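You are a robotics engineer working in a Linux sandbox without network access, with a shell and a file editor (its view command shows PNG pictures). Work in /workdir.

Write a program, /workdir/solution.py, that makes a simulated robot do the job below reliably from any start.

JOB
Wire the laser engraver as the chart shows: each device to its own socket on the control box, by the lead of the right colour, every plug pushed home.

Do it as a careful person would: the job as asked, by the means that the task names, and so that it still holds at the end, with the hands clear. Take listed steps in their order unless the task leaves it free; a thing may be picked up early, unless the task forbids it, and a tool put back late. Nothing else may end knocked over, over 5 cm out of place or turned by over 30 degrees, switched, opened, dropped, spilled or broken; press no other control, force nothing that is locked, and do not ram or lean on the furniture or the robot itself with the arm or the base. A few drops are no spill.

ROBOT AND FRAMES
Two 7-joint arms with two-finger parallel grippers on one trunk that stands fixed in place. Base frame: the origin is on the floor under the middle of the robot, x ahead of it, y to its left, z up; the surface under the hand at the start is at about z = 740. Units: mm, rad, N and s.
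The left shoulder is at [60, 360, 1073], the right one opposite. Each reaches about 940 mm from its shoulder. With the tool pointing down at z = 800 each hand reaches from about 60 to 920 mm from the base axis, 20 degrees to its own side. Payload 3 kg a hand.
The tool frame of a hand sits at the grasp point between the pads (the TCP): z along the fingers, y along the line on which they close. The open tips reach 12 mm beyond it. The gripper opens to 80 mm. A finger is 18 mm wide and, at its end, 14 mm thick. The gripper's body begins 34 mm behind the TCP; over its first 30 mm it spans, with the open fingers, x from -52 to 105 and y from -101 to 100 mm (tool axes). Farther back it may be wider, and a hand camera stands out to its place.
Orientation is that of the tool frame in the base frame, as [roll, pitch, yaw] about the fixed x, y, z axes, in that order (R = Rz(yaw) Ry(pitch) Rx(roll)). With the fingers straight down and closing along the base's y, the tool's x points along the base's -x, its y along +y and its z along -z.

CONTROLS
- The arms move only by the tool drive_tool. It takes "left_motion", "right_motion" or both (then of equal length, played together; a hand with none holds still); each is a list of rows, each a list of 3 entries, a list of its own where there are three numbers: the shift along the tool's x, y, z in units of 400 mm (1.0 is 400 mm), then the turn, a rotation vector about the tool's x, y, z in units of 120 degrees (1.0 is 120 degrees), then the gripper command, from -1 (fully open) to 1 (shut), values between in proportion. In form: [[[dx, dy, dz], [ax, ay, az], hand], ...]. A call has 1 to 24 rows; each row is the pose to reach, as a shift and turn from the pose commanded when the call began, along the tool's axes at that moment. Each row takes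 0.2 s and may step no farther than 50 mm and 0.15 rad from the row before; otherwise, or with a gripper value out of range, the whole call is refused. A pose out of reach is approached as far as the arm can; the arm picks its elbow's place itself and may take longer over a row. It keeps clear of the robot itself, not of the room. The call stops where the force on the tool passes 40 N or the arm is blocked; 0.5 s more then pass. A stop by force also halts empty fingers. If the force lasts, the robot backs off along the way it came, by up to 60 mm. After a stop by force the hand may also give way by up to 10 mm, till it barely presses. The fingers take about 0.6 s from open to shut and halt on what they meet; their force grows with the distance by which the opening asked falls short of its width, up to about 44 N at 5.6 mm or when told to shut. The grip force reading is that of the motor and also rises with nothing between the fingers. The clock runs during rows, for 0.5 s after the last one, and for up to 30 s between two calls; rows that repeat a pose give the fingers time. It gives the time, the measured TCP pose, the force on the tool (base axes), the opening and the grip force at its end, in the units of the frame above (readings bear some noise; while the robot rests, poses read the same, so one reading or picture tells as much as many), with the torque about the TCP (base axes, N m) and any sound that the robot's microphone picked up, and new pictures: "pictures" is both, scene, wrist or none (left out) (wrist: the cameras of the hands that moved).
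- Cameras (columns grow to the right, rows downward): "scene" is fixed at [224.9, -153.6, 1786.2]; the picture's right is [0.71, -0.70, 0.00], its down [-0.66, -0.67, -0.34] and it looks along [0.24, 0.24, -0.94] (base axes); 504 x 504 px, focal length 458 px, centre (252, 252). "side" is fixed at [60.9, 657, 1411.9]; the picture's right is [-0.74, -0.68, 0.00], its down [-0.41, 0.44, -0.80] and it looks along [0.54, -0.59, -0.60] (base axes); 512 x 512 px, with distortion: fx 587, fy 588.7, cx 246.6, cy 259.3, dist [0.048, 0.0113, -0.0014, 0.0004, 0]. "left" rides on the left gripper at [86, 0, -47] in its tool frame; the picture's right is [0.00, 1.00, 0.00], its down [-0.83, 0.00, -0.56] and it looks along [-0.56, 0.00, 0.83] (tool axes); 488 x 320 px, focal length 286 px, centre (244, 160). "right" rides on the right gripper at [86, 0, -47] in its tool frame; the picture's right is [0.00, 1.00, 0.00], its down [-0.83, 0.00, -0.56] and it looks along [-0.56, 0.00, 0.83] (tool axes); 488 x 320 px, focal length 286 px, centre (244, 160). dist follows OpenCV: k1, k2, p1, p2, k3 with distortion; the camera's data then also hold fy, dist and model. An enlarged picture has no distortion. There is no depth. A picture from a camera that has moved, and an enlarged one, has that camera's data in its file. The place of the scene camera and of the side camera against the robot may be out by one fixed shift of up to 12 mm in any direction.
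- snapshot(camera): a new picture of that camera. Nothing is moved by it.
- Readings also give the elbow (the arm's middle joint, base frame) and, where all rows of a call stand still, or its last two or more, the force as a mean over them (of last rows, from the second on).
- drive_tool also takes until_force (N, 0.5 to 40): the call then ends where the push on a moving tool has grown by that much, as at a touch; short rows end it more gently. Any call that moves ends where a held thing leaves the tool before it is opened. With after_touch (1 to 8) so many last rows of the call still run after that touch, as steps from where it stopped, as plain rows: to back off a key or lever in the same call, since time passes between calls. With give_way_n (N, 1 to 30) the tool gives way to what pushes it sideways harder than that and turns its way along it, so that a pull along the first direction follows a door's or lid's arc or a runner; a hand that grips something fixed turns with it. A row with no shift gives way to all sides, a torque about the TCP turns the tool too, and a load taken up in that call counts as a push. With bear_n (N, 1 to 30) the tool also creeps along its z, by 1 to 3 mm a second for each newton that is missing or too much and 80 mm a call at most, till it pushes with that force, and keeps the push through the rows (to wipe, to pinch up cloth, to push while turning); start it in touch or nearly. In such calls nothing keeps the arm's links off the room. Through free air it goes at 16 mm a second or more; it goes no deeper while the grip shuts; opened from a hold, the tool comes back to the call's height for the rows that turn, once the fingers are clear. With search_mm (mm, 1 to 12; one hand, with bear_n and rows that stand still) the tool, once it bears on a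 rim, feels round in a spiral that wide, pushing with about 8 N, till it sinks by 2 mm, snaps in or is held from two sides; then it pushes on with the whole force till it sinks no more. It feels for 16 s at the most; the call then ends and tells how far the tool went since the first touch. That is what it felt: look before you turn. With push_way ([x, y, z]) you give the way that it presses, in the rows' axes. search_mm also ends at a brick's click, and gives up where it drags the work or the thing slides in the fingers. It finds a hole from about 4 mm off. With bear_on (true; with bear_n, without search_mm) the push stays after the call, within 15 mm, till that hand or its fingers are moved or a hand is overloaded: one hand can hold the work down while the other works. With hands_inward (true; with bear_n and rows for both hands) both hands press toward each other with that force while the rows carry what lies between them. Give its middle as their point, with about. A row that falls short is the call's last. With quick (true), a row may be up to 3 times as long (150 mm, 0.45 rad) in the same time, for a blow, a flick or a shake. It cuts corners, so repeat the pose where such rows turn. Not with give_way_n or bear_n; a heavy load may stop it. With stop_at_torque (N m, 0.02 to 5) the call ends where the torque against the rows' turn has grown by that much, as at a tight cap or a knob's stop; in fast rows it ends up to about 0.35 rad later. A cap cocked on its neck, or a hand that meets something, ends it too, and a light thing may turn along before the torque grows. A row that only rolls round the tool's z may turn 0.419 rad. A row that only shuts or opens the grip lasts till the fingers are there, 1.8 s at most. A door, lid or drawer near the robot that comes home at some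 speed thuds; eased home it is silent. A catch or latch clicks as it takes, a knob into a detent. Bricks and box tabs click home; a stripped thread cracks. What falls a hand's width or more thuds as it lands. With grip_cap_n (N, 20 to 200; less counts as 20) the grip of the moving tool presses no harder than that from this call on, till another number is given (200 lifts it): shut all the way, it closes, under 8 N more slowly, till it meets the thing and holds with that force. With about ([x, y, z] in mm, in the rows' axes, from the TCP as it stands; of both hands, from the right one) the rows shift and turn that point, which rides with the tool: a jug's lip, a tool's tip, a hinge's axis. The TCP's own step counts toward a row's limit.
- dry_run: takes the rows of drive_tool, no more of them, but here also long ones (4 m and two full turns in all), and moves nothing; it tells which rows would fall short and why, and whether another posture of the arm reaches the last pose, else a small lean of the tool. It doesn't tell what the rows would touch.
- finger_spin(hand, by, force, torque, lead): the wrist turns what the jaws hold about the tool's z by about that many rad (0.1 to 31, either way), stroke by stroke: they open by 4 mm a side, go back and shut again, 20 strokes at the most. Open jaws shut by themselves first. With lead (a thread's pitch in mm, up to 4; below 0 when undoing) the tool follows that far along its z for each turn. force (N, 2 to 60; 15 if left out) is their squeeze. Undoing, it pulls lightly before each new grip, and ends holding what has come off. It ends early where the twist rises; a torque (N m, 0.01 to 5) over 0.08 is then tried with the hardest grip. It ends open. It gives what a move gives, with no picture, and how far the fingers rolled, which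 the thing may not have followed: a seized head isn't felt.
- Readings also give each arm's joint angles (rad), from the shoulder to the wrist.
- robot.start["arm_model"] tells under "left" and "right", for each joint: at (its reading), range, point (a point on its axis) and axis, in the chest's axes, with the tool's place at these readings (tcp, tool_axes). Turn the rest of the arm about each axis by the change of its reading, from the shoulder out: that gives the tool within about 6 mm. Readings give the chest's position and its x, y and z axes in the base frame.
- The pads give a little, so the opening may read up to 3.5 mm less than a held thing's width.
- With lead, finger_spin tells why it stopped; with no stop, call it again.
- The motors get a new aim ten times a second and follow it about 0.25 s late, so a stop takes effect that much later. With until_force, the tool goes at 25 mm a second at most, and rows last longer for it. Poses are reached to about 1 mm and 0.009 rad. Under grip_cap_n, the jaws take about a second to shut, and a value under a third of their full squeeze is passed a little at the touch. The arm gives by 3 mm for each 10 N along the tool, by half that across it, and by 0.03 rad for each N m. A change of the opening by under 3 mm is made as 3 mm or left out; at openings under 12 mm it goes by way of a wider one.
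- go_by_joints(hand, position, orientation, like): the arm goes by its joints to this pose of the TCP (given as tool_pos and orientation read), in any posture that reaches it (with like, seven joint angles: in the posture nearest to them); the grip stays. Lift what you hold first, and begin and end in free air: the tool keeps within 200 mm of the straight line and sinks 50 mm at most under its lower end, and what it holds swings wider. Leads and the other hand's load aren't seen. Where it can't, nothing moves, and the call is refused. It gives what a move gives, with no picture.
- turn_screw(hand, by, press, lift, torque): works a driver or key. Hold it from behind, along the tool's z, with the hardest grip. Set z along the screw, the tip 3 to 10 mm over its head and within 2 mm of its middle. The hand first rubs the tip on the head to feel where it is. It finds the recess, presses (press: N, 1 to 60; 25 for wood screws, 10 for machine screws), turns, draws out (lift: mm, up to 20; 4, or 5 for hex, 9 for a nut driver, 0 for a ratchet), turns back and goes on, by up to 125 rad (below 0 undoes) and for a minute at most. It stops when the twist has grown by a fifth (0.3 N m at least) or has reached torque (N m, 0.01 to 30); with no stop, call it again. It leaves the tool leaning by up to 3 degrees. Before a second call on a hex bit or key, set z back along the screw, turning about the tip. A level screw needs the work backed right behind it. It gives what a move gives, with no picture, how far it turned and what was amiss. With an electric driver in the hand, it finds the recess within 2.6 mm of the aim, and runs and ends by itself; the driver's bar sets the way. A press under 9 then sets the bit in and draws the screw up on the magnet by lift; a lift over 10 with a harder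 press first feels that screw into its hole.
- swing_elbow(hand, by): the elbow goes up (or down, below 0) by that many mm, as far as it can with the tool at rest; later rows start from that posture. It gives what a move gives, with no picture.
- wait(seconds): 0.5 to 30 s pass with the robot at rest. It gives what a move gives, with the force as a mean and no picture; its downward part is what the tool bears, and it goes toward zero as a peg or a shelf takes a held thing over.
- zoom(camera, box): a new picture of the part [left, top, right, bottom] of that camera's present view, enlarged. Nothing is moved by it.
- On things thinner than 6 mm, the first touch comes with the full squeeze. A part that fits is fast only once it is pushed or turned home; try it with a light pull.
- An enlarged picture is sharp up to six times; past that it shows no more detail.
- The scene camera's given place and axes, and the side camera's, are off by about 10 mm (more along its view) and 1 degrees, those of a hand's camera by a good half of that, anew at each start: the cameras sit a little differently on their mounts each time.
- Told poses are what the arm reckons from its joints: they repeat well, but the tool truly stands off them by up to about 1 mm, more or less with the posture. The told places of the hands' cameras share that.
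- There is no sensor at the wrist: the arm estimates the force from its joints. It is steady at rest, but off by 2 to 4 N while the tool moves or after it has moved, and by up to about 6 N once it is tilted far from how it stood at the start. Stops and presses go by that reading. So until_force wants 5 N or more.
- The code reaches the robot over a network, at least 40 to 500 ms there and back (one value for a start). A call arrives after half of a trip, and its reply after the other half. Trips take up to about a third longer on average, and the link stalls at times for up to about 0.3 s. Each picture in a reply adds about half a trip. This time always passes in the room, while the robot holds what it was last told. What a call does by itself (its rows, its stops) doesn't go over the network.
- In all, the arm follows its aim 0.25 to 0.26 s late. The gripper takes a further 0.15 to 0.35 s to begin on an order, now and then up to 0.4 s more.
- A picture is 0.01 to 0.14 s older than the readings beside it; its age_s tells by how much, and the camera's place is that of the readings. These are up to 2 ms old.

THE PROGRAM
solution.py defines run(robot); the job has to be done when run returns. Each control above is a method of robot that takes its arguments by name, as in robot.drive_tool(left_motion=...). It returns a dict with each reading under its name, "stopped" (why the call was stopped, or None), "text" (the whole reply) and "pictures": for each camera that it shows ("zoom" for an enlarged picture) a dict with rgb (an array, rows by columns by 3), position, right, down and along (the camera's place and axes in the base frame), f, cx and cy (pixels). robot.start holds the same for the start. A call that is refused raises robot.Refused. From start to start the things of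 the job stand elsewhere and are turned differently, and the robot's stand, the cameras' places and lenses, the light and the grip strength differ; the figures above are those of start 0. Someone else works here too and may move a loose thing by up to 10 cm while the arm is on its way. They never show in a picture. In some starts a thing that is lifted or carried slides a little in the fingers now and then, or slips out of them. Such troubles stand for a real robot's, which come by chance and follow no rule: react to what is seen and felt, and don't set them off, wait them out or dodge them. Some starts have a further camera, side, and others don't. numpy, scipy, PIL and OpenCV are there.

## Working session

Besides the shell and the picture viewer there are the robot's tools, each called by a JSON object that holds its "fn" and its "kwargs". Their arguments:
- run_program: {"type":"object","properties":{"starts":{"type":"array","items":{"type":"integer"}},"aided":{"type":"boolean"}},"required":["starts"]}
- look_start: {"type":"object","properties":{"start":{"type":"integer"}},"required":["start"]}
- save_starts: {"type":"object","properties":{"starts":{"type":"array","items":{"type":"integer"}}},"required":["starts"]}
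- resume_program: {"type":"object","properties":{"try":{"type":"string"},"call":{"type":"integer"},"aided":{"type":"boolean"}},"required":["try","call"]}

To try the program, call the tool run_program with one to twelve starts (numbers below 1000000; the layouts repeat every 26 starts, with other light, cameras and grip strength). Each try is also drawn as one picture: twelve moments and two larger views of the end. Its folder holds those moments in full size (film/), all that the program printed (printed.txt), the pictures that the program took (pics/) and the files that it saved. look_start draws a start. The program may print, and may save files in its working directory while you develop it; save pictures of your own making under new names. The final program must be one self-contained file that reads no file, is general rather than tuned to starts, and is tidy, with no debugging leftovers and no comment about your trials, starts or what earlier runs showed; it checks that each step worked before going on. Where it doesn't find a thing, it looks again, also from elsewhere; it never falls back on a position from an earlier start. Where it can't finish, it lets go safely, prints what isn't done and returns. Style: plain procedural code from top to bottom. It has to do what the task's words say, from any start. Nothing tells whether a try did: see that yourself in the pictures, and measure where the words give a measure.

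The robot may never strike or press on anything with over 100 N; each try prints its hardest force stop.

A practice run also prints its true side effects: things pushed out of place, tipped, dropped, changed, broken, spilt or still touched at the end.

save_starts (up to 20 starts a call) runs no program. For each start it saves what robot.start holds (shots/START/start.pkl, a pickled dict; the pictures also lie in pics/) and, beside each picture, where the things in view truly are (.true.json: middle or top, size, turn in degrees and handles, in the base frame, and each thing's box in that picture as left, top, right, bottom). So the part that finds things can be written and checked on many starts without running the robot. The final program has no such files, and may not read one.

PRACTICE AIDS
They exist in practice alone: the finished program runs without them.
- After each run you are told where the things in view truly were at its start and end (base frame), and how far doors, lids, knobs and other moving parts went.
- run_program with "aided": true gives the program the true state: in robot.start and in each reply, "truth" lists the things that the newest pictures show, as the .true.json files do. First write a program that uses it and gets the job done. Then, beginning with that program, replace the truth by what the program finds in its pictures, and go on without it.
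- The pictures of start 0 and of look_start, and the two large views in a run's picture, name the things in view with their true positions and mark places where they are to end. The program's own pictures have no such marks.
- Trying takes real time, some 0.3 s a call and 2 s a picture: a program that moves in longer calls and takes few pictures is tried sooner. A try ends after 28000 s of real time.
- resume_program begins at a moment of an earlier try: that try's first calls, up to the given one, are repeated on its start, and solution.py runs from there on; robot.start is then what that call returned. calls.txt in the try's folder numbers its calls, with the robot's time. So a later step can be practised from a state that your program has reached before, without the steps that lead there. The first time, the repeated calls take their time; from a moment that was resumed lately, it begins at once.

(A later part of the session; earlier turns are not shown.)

```bash
cd /workdir && wc -l src/*.py && cat src/a_head.py src/b_motion.py
```

```text
   45 src/a_head.py
  102 src/b_motion.py
   55 src/c_camera.py
  145 src/d_sockets.py
  192 src/e_plugs.py
  191 src/f_plan.py
  322 src/g_hands.py
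   31 src/z_debug.py
 1083 total
"""Wire the laser engraver: six leads, twelve plugs, each pushed home in its socket.

The hand cameras find the sockets (and are calibrated on them), then the plugs.
Each plug is gripped from above by its sides, felt into its socket and checked.
Lengths are in mm, angles in degrees, forces in N, all in the base frame.
"""
from itertools import product
from types import SimpleNamespace

import cv2
import numpy as np
from scipy import ndimage
from scipy.optimize import least_squares
from scipy.spatial import KDTree
from scipy.spatial.transform import Rotation

# The chart: the colour of the lead for each label.
CHART = {"AIR": "blue", "FAN": "green", "POWER": "red",
         "X": "yellow", "LASER": "white", "Y": "orange"}
# The control box's sockets from left to right, and the devices from the box outward.
BOX_LABELS = ("AIR", "FAN", "POWER", "X", "LASER", "Y")
DEVICE_LABELS = {"left": ("AIR", "FAN", "POWER"), "right": ("Y", "LASER", "X")}
SIDE = {"left": 1, "right": -1}
SHORT_LEADS = [CHART[labels[0]] for labels in DEVICE_LABELS.values()]
# Hue, its tolerance and the least saturation.
HUES = {"red": (-2, 15, 0.35), "orange": (23, 11, 0.45), "yellow": (47, 13, 0.45),
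        "green": (140, 45, 0.2), "blue": (222, 30, 0.3)}

TABLE_Z = 740.0
SOCKET_PITCH = 40.0
RING_RADIUS = 3.6
PLUG_HALF = np.array([14.0, 7.0, 7.0])      # the plug's body; its pin points along +x
PIN_LENGTH = 10.0
LYING_Z = TABLE_Z + PLUG_HALF[2]
GRIP_BEHIND = 10.0                           # the TCP against the middle of the gripped plug
GRIP_ABOVE = 11.0
TIP_LENGTH = 12.0                            # from the TCP to the fingertips
ON_TABLE_Z = TABLE_Z + TIP_LENGTH - 0.5      # the TCP's height at which they just touch the table
LIGHT_PRESS, FIRM_PRESS = 15, 22             # to level a gripped plug on the table
GRIPPER_REACH = 110.0                        # turned sideways, it needs this much room before the devices
SHOULDER = np.array([60.0, 360.0, 0.0])     # the left one, from the chest
CAMERA_IN_TOOL = np.array([86.0, 0.0, -47.0])
FINGERS_DOWN = np.diag([-1.0, 1.0, -1.0])


# ---------------------------------------------------------------- moving

def turned(yaw, tilt=0.0, roll=0.0):
    """Axes with x heading along yaw and raised by tilt."""
    return Rotation.from_euler("ZYX", [yaw, -tilt, roll], degrees=True).as_matrix()


def tool_axes(angles):
    """The tool's axes: fingers down, the camera behind them and looking along yaw."""
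    return turned(*angles) @ FINGERS_DOWN


def heading(yaw):
    return turned(yaw)[:, 0]


def tool_pose(s, hand):
    """The measured TCP and its yaw (not wrapped), tilt and roll."""
    axes = Rotation.from_euler("xyz", s.now[hand + "_orientation"]).as_matrix()
    yaw, pitch, roll = Rotation.from_matrix(axes @ FINGERS_DOWN).as_euler("ZYX", degrees=True)
    yaw = s.yaw[hand] + (yaw - s.yaw[hand] + 180) % 360 - 180
    return np.array(s.now[hand + "_tool_pos"], float), np.array([yaw, -pitch, roll])


def drive(s, hand, rows, **options):
    s.now = s.robot.drive_tool(**{hand + "_motion": rows}, **options)
    s.heard += s.now.get("heard") or ""
    trace(s, hand)  #DBG


def move(s, hand, position, angles=None, step=40.0, **options):
    """Drive the TCP along a straight line. Tells whether it got there."""
    position = np.asarray(position, float)
    goal = tool_pose(s, hand)[1] if angles is None else np.array([*angles, 0.0][:3], float)
    for _ in range(5):
        here, now = tool_pose(s, hand)
        axes = tool_axes(now)
        count = int(max(np.linalg.norm(position - here) / step, np.abs(goal - now).sum() / 8)) + 1
        parts = np.arange(1, min(count, 24) + 1) / count
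        rows = []
        for part in parts:
            turn = Rotation.from_matrix(axes.T @ tool_axes(now + (goal - now) * part))
            rows.append([(axes.T @ (position - here) * part / 400).tolist(),
                         (turn.as_rotvec(degrees=True) / 120).tolist(), s.grip[hand]])
        drive(s, hand, rows, **options)
        s.yaw[hand] = now[0] + (goal[0] - now[0]) * parts[-1] / 2
        s.yaw[hand] = tool_pose(s, hand)[1][0]
        if count <= 24 or s.now["stopped"]:
            break
    here, now = tool_pose(s, hand)
    arrived = np.linalg.norm(position - here) < 4 and np.abs(goal - now).max() < 3
    if not arrived: dbg(s, 'MISS', hand, position, goal, here - position, now - goal, s.now['stopped'], np.round(s.now[hand + '_joint angles'], 2).tolist())  #DBG
    return arrived


def hold_still(s, hand, rows=3, **options):
    drive(s, hand, [[[0, 0, 0], [0, 0, 0], s.grip[hand]]] * rows, **options)


def set_opening(s, hand, opening, wait=True):
    """Ask for this opening; without wait the fingers go there during the next move."""
    s.grip[hand] = 1 - opening / 40
    if wait:
        hold_still(s, hand, grip_cap_n=20)


def gap(s, hand):
    return s.now[hand + "_finger_gap"]


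def rise(s, hand):
    """Lift the open hand clear of the cords and undo any twist that the arm has got into."""
    here, (yaw, tilt, _) = tool_pose(s, hand)
    if here[2] < 870:
        move(s, hand, here + 50 * turned(yaw, tilt)[:, 2], until_force=12)
    top = [min(here[0], s.front - 80), here[1], max(here[2], 930)]
    for _ in range(4):
        risen = move(s, hand, top, (yaw, 0), until_force=12)
        if not s.now["stopped"]:
            break
        dbg(s, 'CAUGHT', s.now[hand + '_ft_force'])  #DBG
        here, _ = tool_pose(s, hand)    # a loop hangs on a finger's pad: slacken it and turn the finger away
        yaw = -60 if yaw > 0 else 60
        move(s, hand, [*here[:2], max(here[2] - 40, 830)], until_force=12)
        set_opening(s, hand, 50, wait=False)
        move(s, hand, tool_pose(s, hand)[0], (yaw, 0), until_force=12)
    shoulder, _, upper_arm, _, forearm, _, _ = s.now[hand + "_joint angles"]
    if not risen or max(abs(shoulder), abs(upper_arm), abs(forearm)) > 1.5:
        dbg(s, 'UNTWIST', risen, s.now[hand + '_joint angles'])  #DBG
        try:
            s.now = s.robot.go_by_joints(hand=hand, position=[s.front - 220, here[1], 1050],
                                         orientation=[np.pi, 0, np.pi],
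                                         like=s.robot.start[hand + "_joint angles"])
            s.yaw[hand] = 0.0
        except s.robot.Refused as refusal:
            print(f"The {hand} arm stays as it is: {refusal}")


def park(s, hand):
    move(s, hand, [420, 480 * SIDE[hand], 1050], (0, 0))
```

```bash
cd /workdir && cat src/f_plan.py
```

```text
# ---------------------------------------------------------------- planning

def hand_points(angles, opening):
    """Points all over the gripper's lower parts, as seen from the TCP."""
    edge = opening / 2
    blocks = (((-9, 9, 5), (edge, edge + 15, 4), (-4, 12, 4)),         # a fingertip
              ((-10, 10, 3), (edge, edge + 25, 4), (-34, -16, 3)),     # a finger's root
              ((-22, 22, 3), (0, 101, 9), (-80, -35, 3)),              # the body
              ((-52, -28, 3), (0, 12, 2), (-83, -47, 2)),              # the block opposite the camera
              ((70, 104, 4), (0, 16, 3), (-85, -49, 2)))               # the camera
    half = np.vstack([np.stack(np.meshgrid(*(np.linspace(*span) for span in block)), -1).reshape(-1, 3)
                      for block in blocks])
    return np.vstack([half, half * [1, -1, 1]]) @ tool_axes(angles).T


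def has_room(s, points, plugs):
    """Whether these points are clear of the devices, the seated plugs and the given loose plugs."""
    tops = TABLE_Z + np.where(abs(points[:, 1] - s.box[1]) < 235, 73, 180)
    if np.maximum(s.front - points[:, 0], points[:, 2] - tops).min() < 3:
        return False
    blocks = []
    for socket in s.sockets:
        if socket.filled:       # the plug and its stiff boot
            blocks += [(socket.place - [PLUG_HALF[0], 0, 0], 0, PLUG_HALF + 2.5),
                       (socket.place - [42, 0, 0], 0, [14, 5.5, 5.5])]
    for plug in plugs:          # the plug, its pin and its cord
        blocks += [(plug.centre, plug.yaw, PLUG_HALF + 0.5),
                   (plug.centre - 13 * heading(plug.yaw), plug.yaw, [37, 3.4, 3.4])]
    return not any((abs((points - centre) @ turned(yaw)) < half).all(1).any() for centre, yaw, half in blocks)


def can_descend(s, position, angles, opening, plugs):
    """Whether the open hand can come straight down to this pose."""
    points = position + hand_points(angles, opening)
    return all(has_room(s, points + [0, 0, height], plugs) for height in (0, 12, 24, 36))


def sockets_of(s, colour):
    """A lead's two sockets; first an empty one, or else that of the control box."""
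    return sorted((socket for socket in s.sockets if socket.colour == colour), key=lambda socket: socket.filled)


def empty_sockets(s, colour):
    return [socket for socket in sockets_of(s, colour) if not socket.filled]


def in_loop(s, place, yaw):
    """Whether a finger that came down here would be on or inside the loop of a wired lead."""
    deep, wide, _ = abs(turned(yaw)) @ [14, 30, 0]
    before = (s.loops[:, 0] < place[0] + deep) & (abs(s.loops[:, 1] - place[1]) < wide)
    return before.sum() > 22 + 4 * len(s.views)


def under_short_lead(s, colour, place):
    """How deep a plug of this colour would lie under either short lead, once that is wired."""
    depths = [0]
    for short in SHORT_LEADS:
        aside = abs(place[1] - np.mean([socket.place[1] for socket in sockets_of(s, short)]))
        if short != colour:
            depths.append(min(205 - (s.front - place[0]) - 1.2 * max(aside - 45, 0), 100 - aside))
    return max(depths)


def cramped(s, plug):
    return s.front - plug.centre[0] < GRIPPER_REACH


def plan_grip(s, hand, plug, slide):
    """A way to take this plug from above by its sides, or None.

    The open fingers come down further along the plug's line, if possible outside all loops,
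    and slide from there to the plug, combing crossing cords off it. Close to the devices
    they may come down askew and turn the plug as they shut. A lead's inner plug gets the
    device's socket and its outer plug the control box's, or the lead would be twisted.
    """
    others = others_than(s, plug)
    outer = any(other.colour == plug.colour and other.centre[0] > plug.centre[0] for other in others)
    socket = empty_sockets(s, plug.colour)[0 if outer else -1]
    yaw = (plug.yaw + 70 * SIDE[hand] + 180) % 360 - 180 - 70 * SIDE[hand]
    position = plug.centre - GRIP_BEHIND * heading(yaw) + [0, 0, GRIP_ABOVE]
    short = [slide, slide / 2, 0]
    outside = [ahead for ahead in short if not in_loop(s, position + ahead * heading(yaw), yaw)] or [
        ahead for ahead in (45, 65, -40, 85, -65, 105, 125, -90, 145)
        if not in_loop(s, position + ahead * heading(yaw), yaw)]
    options = [(ahead, opening, (yaw, tilt))
               for slides, (openings, tilt) in product((outside, short), (((28, 23), socket.tilt), ((23, 20), 16)))
               for ahead, opening in product(slides, openings)]
    if cramped(s, plug):
        options += [(0, 28, (yaw - np.sign(yaw) * askew, 16)) for askew in (7, 14, 21)]
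    for ahead, opening, angles in options:
        entry = position + ahead * heading(yaw)
        points = hand_points(angles, opening)
        if (all(has_room(s, place + points, others) for place in np.linspace(entry, position, 7))
                and can_descend(s, entry, angles, opening, [])
                and has_room(s, position + hand_points(angles, 13), others)):
            return SimpleNamespace(position=position, entry=entry, angles=angles, opening=opening, socket=socket)
    return None


def plan_pinch(s, plug):
    """A way to pinch the plug by its ends, only to move it, or None.

    A fingertip that slid over the pin or the cord would jam on it, so the fingers
    come down beside them and are then moved up against them.
    """
    others = others_than(s, plug)
    for askew, tilt, side in product((0, -4, 4), (0, 8, 16), (1, -1)):
        angles, opening = (plug.yaw % 180 - 90 + askew, tilt), 2 * PLUG_HALF[0] + 9
        position = plug.centre - turned(*angles) @ [side * 10.5, 0, -TIP_LENGTH]
        entry = position - side * (5.5 + abs(askew) / 3) * heading(angles[0])
        if (can_descend(s, entry, angles, opening, others)
                and has_room(s, position + hand_points(angles, 26), others)):
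            return SimpleNamespace(position=position, entry=entry, angles=angles, opening=opening)
    return None


def plan_drag(s, plug, nearest):
    """A way to pinch the cord behind the plug, only to move it, or None."""
    yaw = (plug.yaw + 90) % 180 - 90
    for behind, opening in product(range(nearest, 100, 15), (24, 17)):
        position = plug.centre - behind * heading(plug.yaw) + [0, 0, ON_TABLE_Z - LYING_Z]
        if can_descend(s, position, (yaw, 0), opening, others_than(s, plug)):
            return SimpleNamespace(position=position, entry=position, angles=(yaw, 0), opening=opening)
    return None


def make_plan(s, hand, plug, way):
    """The plan to "grip", "pinch" or "drag" the plug. Every second try is made differently."""
    again = tries_at(s, plug).count(way) % 2
    if way == "grip":
        return plan_grip(s, hand, plug, -16 if again else 26)
    if way == "pinch":
        return plan_pinch(s, plug)
    return plan_drag(s, plug, 65 if again else 35)


def free_place(s, plug, taken):
    """Another place for the plug with room all round it: near by, and rather beside it than in line.

    The lead's other plug is dragged along by a move in line, so only the distance beside it
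    counts. A move across it, or across its cord if it is seated, would twist the lead.
    """
    axes = turned(plug.yaw)
    clutter = np.vstack([find_clutter(view) for view in s.views])
    clutter = clutter[np.linalg.norm(clutter - plug.centre, axis=1) < 220] @ axes
    twins = [other for other in others_than(s, plug) if other.colour == plug.colour]
    empty, seated = sockets_of(s, plug.colour)
    nearest = 120
    if plug.colour not in SHORT_LEADS and any(cramped(s, twin) and twin.centre[0] > plug.centre[0] for twin in twins):
        nearest += 48       # the inner plug will have to be moved out too

    def cost(place):
        along, across, _ = (place - plug.centre) @ axes
        crowding = max([0] + [50 - np.linalg.norm(place - centre) for centre in taken])
        for twin in twins:
            beside = (twin.centre - plug.centre) @ axes[:, 1]
            crossed = (beside - across) * beside < 0
            crowding += max((58 if crossed else 45) - abs(beside - across), 0) + 25 * crossed
        if seated.filled:
            crowding += max(70 - np.sign(empty.place - seated.place)[1] * (place - seated.place)[1], 0) / 2
        beneath = (abs(clutter - place @ axes)[:, :2] < [26, 14]).all(1).sum()
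        return (abs(np.hypot(2 * along, across) - 25) + 10 * crowding + 8 * np.sqrt(beneath)
                + 5 * max(abs(place[1] - s.box[1]) - 350, 0) + 60 * in_loop(s, place, plug.yaw)
                + 8 * under_short_lead(s, plug.colour, place))

    return min((np.array([s.front - before, plug.centre[1] + aside, LYING_Z])
                for before in range(nearest, 290, 7) for aside in range(-119, 120, 7)), key=cost)


def steps_for(s, hand, colour):
    """What might be done next about this lead, in order: pairs of a plug and a way to take it."""
    plugs = plugs_of(s, colour)
    steps = list(product(plugs, ("grip", "pinch", "drag")))
    if len(plugs) == 2 and not make_plan(s, hand, plugs[0], "grip"):
        inner, outer = plugs
        if colour in SHORT_LEADS and cramped(s, inner):
            steps = steps[3:] + steps[:3]
        elif (not make_plan(s, hand, outer, "grip")
              or cramped(s, inner) and s.front - outer.centre[0] < GRIPPER_REACH + 45):
            steps = steps[4:] + steps[:4]       # the outer plug has to make way
    in_the_way = [other for other in s.plugs
                  if other.colour != colour and any(apart(plug, other) < 45 for plug in plugs)]
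    return steps + list(product(in_the_way, ("pinch", "drag")))


def choose(s, hand, steps):
    """The first of these steps that there is room for. Covered plugs, and what has failed, come last."""
    for patience, (plug, way) in product(range(8), steps):
        if tries_at(s, plug).count(way) // 2 + plug.covered == patience and make_plan(s, hand, plug, way):
            return plug, way
    return None
```

```bash
cd /workdir && cat src/g_hands.py src/z_debug.py t_state.py
```

```text
# ---------------------------------------------------------------- handling plugs

def approach(s, hand, plug, way):
    """Hover over the plug, look at it anew and bring the open fingers round it. Gives the plan."""
    plan = make_plan(s, hand, plug, way)
    set_opening(s, hand, plan.opening, wait=False)
    for shift in ([0, 0, 140], [-60, 0, 170], [-20, 60, 180]):
        move(s, hand, plan.position + shift, (plan.angles[0], 0))
        s.robot.tag = 'hover'  #DBG
        near = find_plugs(s, look_down(s, hand), plug.centre, 45, per_mm=2)
        dbg(s, 'hover', *[show(s, p) for p in near])  #DBG
        again = [other for other in near if other.colour == plug.colour and apart(plug, other) < 12
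                 and (way == "pinch" or heading(other.yaw) @ heading(plug.yaw) > 0.5)]
        if again:
            break
    else:
        return None
    plug.centre, plug.yaw = again[0].centre, again[0].yaw
    plan = make_plan(s, hand, plug, way)
    if plan is None:
        return None
    dbg(s, 'entry', np.linalg.norm(plan.entry - plan.position), np.linalg.norm((plug.centre - plan.position)[:2]))  #DBG
    set_opening(s, hand, plan.opening, wait=False)
    if (move(s, hand, plan.entry + [0, 0, 60], plan.angles, step=25)
            and all(move(s, hand, point, step=10, until_force=10) for point in (plan.entry, plan.position))):
        return plan
    return None


def holding(s, hand):
    return 10 < gap(s, hand) < 15


def grip_level(s, hand, plan):
    """Grip the plug lightly, press it level on the table and grip it hard.

    Gives the TCP's height over the plug's axis, or None. A plug whose tail was raised by its
    cord sinks in the pressing and is gripped anew, that much higher up.
    """
    position = plan.position
    force = FIRM_PRESS if plan.socket.misses % 2 else LIGHT_PRESS
    for _ in range(4):
        set_opening(s, hand, 0)
        if not 10 < gap(s, hand) < 21:
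            break
        hold_still(s, hand, 7, bear_n=force, push_way=(-tool_axes(plan.angles)[2]).tolist())
        here, _ = tool_pose(s, hand)
        above = here[2] - LYING_Z
        move(s, hand, here + [0, 0, 0.4 * force], grip_cap_n=200)
        dbg(s, 'gripped', gap(s, hand), above, force)  #DBG
        if 13.85 < gap(s, hand) < 15.5 and force == LIGHT_PRESS:    # the tail sticks up past the soft pads
            force, higher = FIRM_PRESS, 8
        elif -2.8 < above - GRIP_ABOVE < 2:
            return above if holding(s, hand) else None
        else:
            higher = np.clip(1.3 * (GRIP_ABOVE - above), -3, 6)
        set_opening(s, hand, plan.opening)
        position = position + [0, 0, higher]
        move(s, hand, position, plan.angles, until_force=10)
    dbg(s, 'no grip', gap(s, hand))  #DBG
    return None


def let_go(s, hand):
    set_opening(s, hand, max(gap(s, hand) + 10, 24))


def put_down(s, hand, plug, plan):
    """Lay the held plug on a free place near where it came from."""
    offset = plan.position - plug.centre + [0, 0, 8 if gap(s, hand) < 9 else 0.5]     # a cord may drop a little
    taken = [other.centre for other in others_than(s, plug)]
    for _ in range(3):
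        place = free_place(s, plug, taken)
        here, _ = tool_pose(s, hand)
        level = max(here[2], LYING_Z + offset[2] + 22)
        dbg(s, 'put down', place - plug.centre, gap(s, hand))  #DBG
        if gap(s, hand) < 2:
            break
        over = [*(place + offset)[:2], level]
        for point, angles in (([*here[:2], level], None), (over, None), (over, plan.angles)):
            if not move(s, hand, point, angles, until_force=15):
                break
        here, _ = tool_pose(s, hand)
        if move(s, hand, [*here[:2], LYING_Z + offset[2]], step=10, until_force=8):
            break
        taken.append(place)
    let_go(s, hand)


def carry(s, hand, plan, above):
    """Take the held plug to just before its socket, turning it clear of the devices."""
    here, (yaw, tilt, _) = tool_pose(s, hand)
    before = plan.socket.place + [-PLUG_HALF[0] - PIN_LENGTH - GRIP_BEHIND - 8, 0, above]
    clear = s.front - 120
    way = []
    while in_loop(s, here, yaw):    # first draw the plug out from under the loop, low down
        here = here - [30, 0, 0]
        way = [(plan.position + [0, 0, 18], (yaw, tilt)), (here + [0, 0, 18], (yaw, tilt))]
    empty = empty_sockets(s, plan.socket.colour)
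    first, level = len(empty) == 2, here[2] + 80
    if first and plan.socket.colour in SHORT_LEADS:
        # The other plug follows this one sideways, and has to be left on the side of its own socket.
        toward = np.sign(sum(socket.place[1] - before[1] for socket in empty))
        aside = toward * max(toward * here[1], toward * before[1] + 110)
        out, level, along = min(here[0], clear), here[2] + 55, np.clip(yaw, -80, 80)
        way += [(here + [0, 0, 15], (yaw, tilt)), ([out, here[1], here[2] + 15], (along, tilt)),
                ([out, aside, here[2] + 15], (along, tilt)), ([out, aside, level], (along, 0)),
                ([clear, before[1], level], (0, 0))]
    elif first:     # a long lead's first plug goes high, or its stiff cord would push the other about
        level += 30 + abs(before[1] - here[1]) / 4
        way += [(here + [0, 0, 30], (yaw, tilt)),
                ([clear, here[1] + 0.2 * (before[1] - here[1]), level], (0.7 * yaw, 0)),
                ([s.front - 70, before[1], level], (0, 0))]
    else:
        way += [(here + [0, 0, 30], (yaw, tilt)), ([min(here[0], clear), here[1], level], (yaw, 0)),
                ([clear, before[1], max(before[2] + 25, level)], (0, 0))]
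    way += [(before + [0, 0, 20], (0, tilt)), (before, (0, tilt))]
    peek(s, hand, plan.socket, 'grip')  #DBG
    for place, angles in way:
        if not (move(s, hand, place, angles, until_force=15) and holding(s, hand)):
            dbg(s, 'carry failed', s.now[hand + '_finger_gap'], s.now[hand + '_ft_force'])  #DBG
            return False
    peek(s, hand, plan.socket, 'before')  #DBG
    return True


def push_home(s, hand):
    """Push straight on against the arm's own spring, then ease off without pulling."""
    ahead = tool_axes(tool_pose(s, hand)[1])[0]
    drive(s, hand, [[(ahead * mm / 400).tolist(), [0, 0, 0], s.grip[hand]]
                    for mm in (2, 4, 6, 8, 10, 11, 11, 11, 11, 8, 4)], until_force=37)
    dbg(s, 'push on', s.now.get('heard'), s.now[hand + '_ft_force'])  #DBG


def insert(s, hand, socket):
    """Feel the pin into the socket and push. Tells whether the plug snapped home."""
    start, angles = tool_pose(s, hand)
    for search in (5, 10):
        s.heard = ""
        hold_still(s, hand, bear_n=30, search_mm=search, push_way=tool_axes(angles)[0].tolist())
        sunk = s.now.get(f"the {hand} tool went since the first touch", [0])[0]
        travel = tool_pose(s, hand)[0][0] - start[0]
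        dbg(s, 'insert', socket.name, s.now.get('heard'), tool_pose(s, hand)[0] - start, sunk, gap(s, hand), (s.now['stopped'] or '')[28:50])  #DBG
        if "snap" not in s.heard and sunk > 2 and travel < 26:
            push_home(s, hand)
        if "snap" in s.heard:
            socket.tool = tool_pose(s, hand)
            return True
        move(s, hand, start, angles, step=10)
        peek(s, hand, socket, 'back')  #DBG
        if not (6 < travel < 26 and holding(s, hand)):      # the plug has turned or slid in the fingers
            break
    return False


def plug_in(s, hand, plug, plan):
    """Take the plug that lies between the fingers home, or else lay it down again."""
    above = grip_level(s, hand, plan)
    if above is None:
        let_go(s, hand)
    elif carry(s, hand, plan, above) and insert(s, hand, plan.socket):
        plan.socket.filled = True
        let_go(s, hand)
    else:
        plan.socket.misses += 1
        put_down(s, hand, plug, plan)


def handle(s, hand, plug, way):
    """Plug it in, or move it to a better place."""
    dbg(s, 'choice', show(s, plug), way, 26)  #DBG
    plan = approach(s, hand, plug, way)
    s.tries.append((plug, way))
    if plan and way == "grip":
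        dbg(s, 'askew', (plug.yaw - plan.angles[0] + 180) % 360 - 180)  #DBG
        plug_in(s, hand, plug, plan)
    elif plan and tool_pose(s, hand)[0][2] < plan.position[2] + 2:      # no finger rests on anything
        set_opening(s, hand, 0)
        if way == "drag" or gap(s, hand) > 20:
            put_down(s, hand, plug, plan)
        else:
            dbg(s, 'no pinch', gap(s, hand))  #DBG
            set_opening(s, hand, plan.opening)
    rise(s, hand)
    save(s)  #DBG


def fetch_by_cord(s, hand, colour):
    """Bring out a plug that hangs over the edge or lies hidden: lift its cord and lay it down anew.

    The cord is taken far from the seated plug, clear of other cords and of earlier tries.
    """
    empty, seated = sockets_of(s, colour)
    points = cords_seen(s, [colour])
    if not seated.filled or len(points) < 20:
        return
    avoid = [cords_seen(s, set(CHART.values()) - {colour})] + [plug.centre for plug, _ in s.tries[-8:]]
    clearance = KDTree(np.vstack(avoid)).query(points)[0]
    place = points[np.argmax(np.linalg.norm(points - seated.place, axis=1) + 5 * np.minimum(clearance, 25))]
    s.tries.append((SimpleNamespace(colour=colour, centre=place), "fetch"))
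    set_opening(s, hand, 36, wait=False)
    for step in ("hover", "descend"):
        away = np.linalg.norm(points - place, axis=1)
        points = points[away < away.min(initial=40) + 22]
        if len(points) < 5:
            return
        place = points.mean(0)
        along = np.linalg.svd(points - place, full_matrices=False)[2][0]
        yaw = (np.degrees(np.arctan2(along[1], along[0])) + 90) % 180 - 90
        dbg(s, 'cord', step, s.front - place[0], place[1] - s.box[1], yaw, len(points))  #DBG
        if step == "hover":
            move(s, hand, place + [0, 0, 160], (yaw, 0))
            points = find_cord(s, look_down(s, hand), colour)
    if (move(s, hand, place + [0, 0, 70], (yaw, 0), until_force=10)
            and move(s, hand, [*place[:2], ON_TABLE_Z], step=10, until_force=10)):
        set_opening(s, hand, 0)
        dbg(s, 'cord held', gap(s, hand))  #DBG
        reach = np.linalg.norm(place - seated.place) * np.array([1, np.sign(empty.place[1] - seated.place[1]), 1])
        for share in ([-0.75, 0, 0.45], [-0.4, 0, 0.83], [-0.6, 0.6, 0.35], [-0.8, 0.15, -1]):
            if 1 < gap(s, hand) < 9:
                point = np.maximum(seated.place + reach * share, [s.front - 270, -np.inf, TABLE_Z + 30])
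                move(s, hand, point, until_force=8)
        let_go(s, hand)
    rise(s, hand)


def colours_left(s, hand):
    return {socket.colour for socket in s.sockets if socket.hand == hand and not socket.filled}


def make_room(s, hand):
    """Clear the place where the short lead will hang, or it would hide the plugs that lie there."""
    for _ in range(6):
        colours = colours_left(s, hand)
        survey(s, hand, colours)
        steps = []
        for plug in s.plugs:
            if plug.colour in colours and under_short_lead(s, plug.colour, plug.centre) > 20:
                untouched = len(empty_sockets(s, plug.colour)) == 2
                steps += steps_for(s, hand, plug.colour) if untouched else [(plug, "pinch"), (plug, "drag")]
        step = choose(s, hand, steps)
        if step is None:
            return
        handle(s, hand, *step)


def next_lead(s, hand, colours):
    """The short lead comes first, then one that is half wired, then the one nearest to the devices."""
    survey(s, hand, colours)
    return min(colours, key=lambda colour: (colour not in SHORT_LEADS, len(empty_sockets(s, colour)),
                                            min([-plug.centre[0] for plug in plugs_of(s, colour)], default=0)))


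def wire_lead(s, hand, colour):
    """Plug in both ends of a lead whose plugs have just been looked for."""
    fetches = 0
    for attempt in range(15):
        step = choose(s, hand, steps_for(s, hand, colour))
        if step and attempt != 9:
            handle(s, hand, *step)
        elif fetches < 4:
            fetches += 1
            fetch_by_cord(s, hand, colour)
        else:
            return
        if not empty_sockets(s, colour):
            return
        survey(s, hand, {colour})


def push_again(s, hand, socket):
    """Feel for the plug in this socket and push it once more. Tells whether it is still there."""
    position, angles = socket.tool
    set_opening(s, hand, 24, wait=False)
    move(s, hand, position + [-20, 0, 80], angles)
    there = True
    if move(s, hand, position - [4, 0, 0], step=10, until_force=12):
        set_opening(s, hand, 0)
        there = gap(s, hand) > 10
        dbg(s, 'again', socket.name, gap(s, hand))  #DBG
        if holding(s, hand):
            hold_still(s, hand, grip_cap_n=200)
            push_home(s, hand)
        let_go(s, hand)
    rise(s, hand)
    return there


def wire_all(s):
    """Each hand wires its leads and, once all are in, goes over its plugs again."""
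    for turn in range(4):
        for hand in SIDE:
            if turn == 0:
                make_room(s, hand)
            colours = colours_left(s, hand)
            while colours:
                colour = next_lead(s, hand, colours)
                wire_lead(s, hand, colour)
                colours.remove(colour)
            park(s, hand)
        s.heard = ""
        if all(socket.filled for socket in s.sockets):
            for hand in SIDE:
                for socket in sorted(s.sockets, key=lambda socket: abs(socket.place[1] - s.box[1])):
                    if socket.hand == hand:
                        socket.filled = push_again(s, hand, socket)
                park(s, hand)
        if all(socket.filled for socket in s.sockets) and "pop" not in s.heard:
            return


def run(robot):
    robot = Tap(robot)  #DBG
    s = SimpleNamespace(robot=robot, now=robot.start, heard="", mount={}, sockets=[], tries=[],
                        yaw={"left": 0.0, "right": 0.0}, grip={"left": -1.0, "right": -1.0})
    if not map_installation(s):
        print("Not done: the sockets were not found, so no lead is plugged in.")
        return
    wire_all(s)
    save(s)  #DBG
    missing = [socket.name for socket in s.sockets if not socket.filled]
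    print("Not done: no plug in " + ", ".join(missing) if missing else "All twelve plugs are home.")
import pickle
def dbg(s, *a):
    with np.printoptions(precision=1, suppress=True, linewidth=250):
        line = (f"[{s.now['clock']:.0f} #{s.robot.n}] " if s else '   ') + ' '.join(f'{x:.2f}' if isinstance(x, (float, np.floating)) else str(x) for x in a)
    open('debug.txt', 'a').write(line + '\n')
class Tap:
    def __init__(self, robot):
        self.r = robot; self.start = robot.start; self.Refused = robot.Refused; self.n = 0; self.log = []; self.tag = ''
    def __getattr__(self, name):
        f = getattr(self.r, name)
        def call(**kw):
            out = f(**kw); self.n += 1
            if name in ('snapshot', 'zoom'):
                P = list(out['pictures'].values())[0]
                self.log.append(dict(n=self.n, tag=self.tag, hand=kw['camera'], P=P, truth=out.get('truth'), state={k: v for k, v in out.items() if k not in ('pictures', 'text', 'truth')}))
            return out
        return call
def save(s):
    pickle.dump(dict(log=s.robot.log, s={k: v for k, v in vars(s).items() if k not in ('robot', 'now', 'tries', 'views', 'loops', 'plugs')}), open('log.pkl', 'wb'))
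def show(s, p):
    return f"{p.colour}({s.front - p.centre[0]:.0f},{p.centre[1] - s.box[1]:.0f},{p.yaw:.0f}d,{p.score:.2f}{',cov' if p.covered else ''})"
def trace(s, hand):
    p, a = tool_pose(s, hand)
    open('joints.txt', 'a').write(f"{s.robot.n} {hand[0]} {np.round(p).astype(int).tolist()} {np.round(a).astype(int).tolist()} q{np.round(s.now[hand + '_joint angles'], 1).tolist()} e{np.round(s.now[hand + '_elbow']).astype(int).tolist()} F{np.round(s.now[hand + '_ft_force']).astype(int).tolist()} g{s.now[hand + '_finger_gap']} {s.now.get('heard') or ''} {(s.now['stopped'] or '')[:70]}\n")
def peek(s, hand, socket, what):
    s.robot.tag = 'held'
    r = s.robot.snapshot(camera=hand)
    here, angles = tool_pose(s, hand)
    T = [t for t in r.get('truth') or [] if t['name'] == socket.colour + ' plug' and np.linalg.norm(t['centre'] - here) < 30]
    s.robot.log[-1]['pose'] = (here, angles, socket.colour, what)
    if T: dbg(s, '   peek', what, T[0]['centre'] - socket.place, 'in hand', (T[0]['centre'] - here) @ turned(angles[0]), 'tilt', T[0]['tilt'])
import sys,re
from lib import *
class R:
    def snapshot(self,camera): return {'pictures':{camera:self.P}}
def state(run,n,filled=None):
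    """the planner's state after the survey that ended with call n"""
    D=load(run); s=SimpleNamespace(**D['s']); s.tries=[]; s.robot=R(); s.views=[]; seen=[]
    if filled is None:
        filled=[]
        for l in open(f'runs/{run}/debug.txt'):
            m=re.match(r'\[\d+ #(\d+)\] (.*)',l)
            if not m or int(m[1])>n: continue
            if m[2].startswith('insert'): last=re.match(r'insert (\S+ on the (control box|device))',m[2])[1]
            if m[2].startswith(('insert','push on')) and 'snap' in m[2]: filled.append(last)
    for k in s.sockets: k.filled=k.name in filled
    E={e['n']:e for e in D['log'] if e['tag']=='survey'}; ns=[]
    while n in E: ns.insert(0,n); n-=2
    for n in ns[-9:]:
        s.robot.P=E[n]['P']; hand=E[n]['hand']; v=look_down(s,hand); s.views.append(v); seen+=find_plugs(s,v,v['position']+[50,0,0],250)
    loose=[k.colour for k in s.sockets if not k.filled]; s.plugs=[]
    for p in sorted(seen,key=lambda p:-p.score):
        if all(apart(p,o)>12 for o in s.plugs) and len(plugs_of(s,p.colour))<loose.count(p.colour): s.plugs.append(p)
    s.loops=cords_seen(s,set(CHART.values())-set(loose))
    return s,hand
def report(s,hand,colours):
    for p in s.plugs:
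        if p.colour in colours:
            P={w:make_plan(s,hand,p,w) for w in ('grip','pinch','drag')}
            print('  ',show(s,p),*[f'{w}{np.round(P[w].angles).astype(int).tolist()}' for w in P if P[w]])
if __name__=='__main__':
    s,hand=state(sys.argv[1],int(sys.argv[2])); report(s,hand,sys.argv[3])
```

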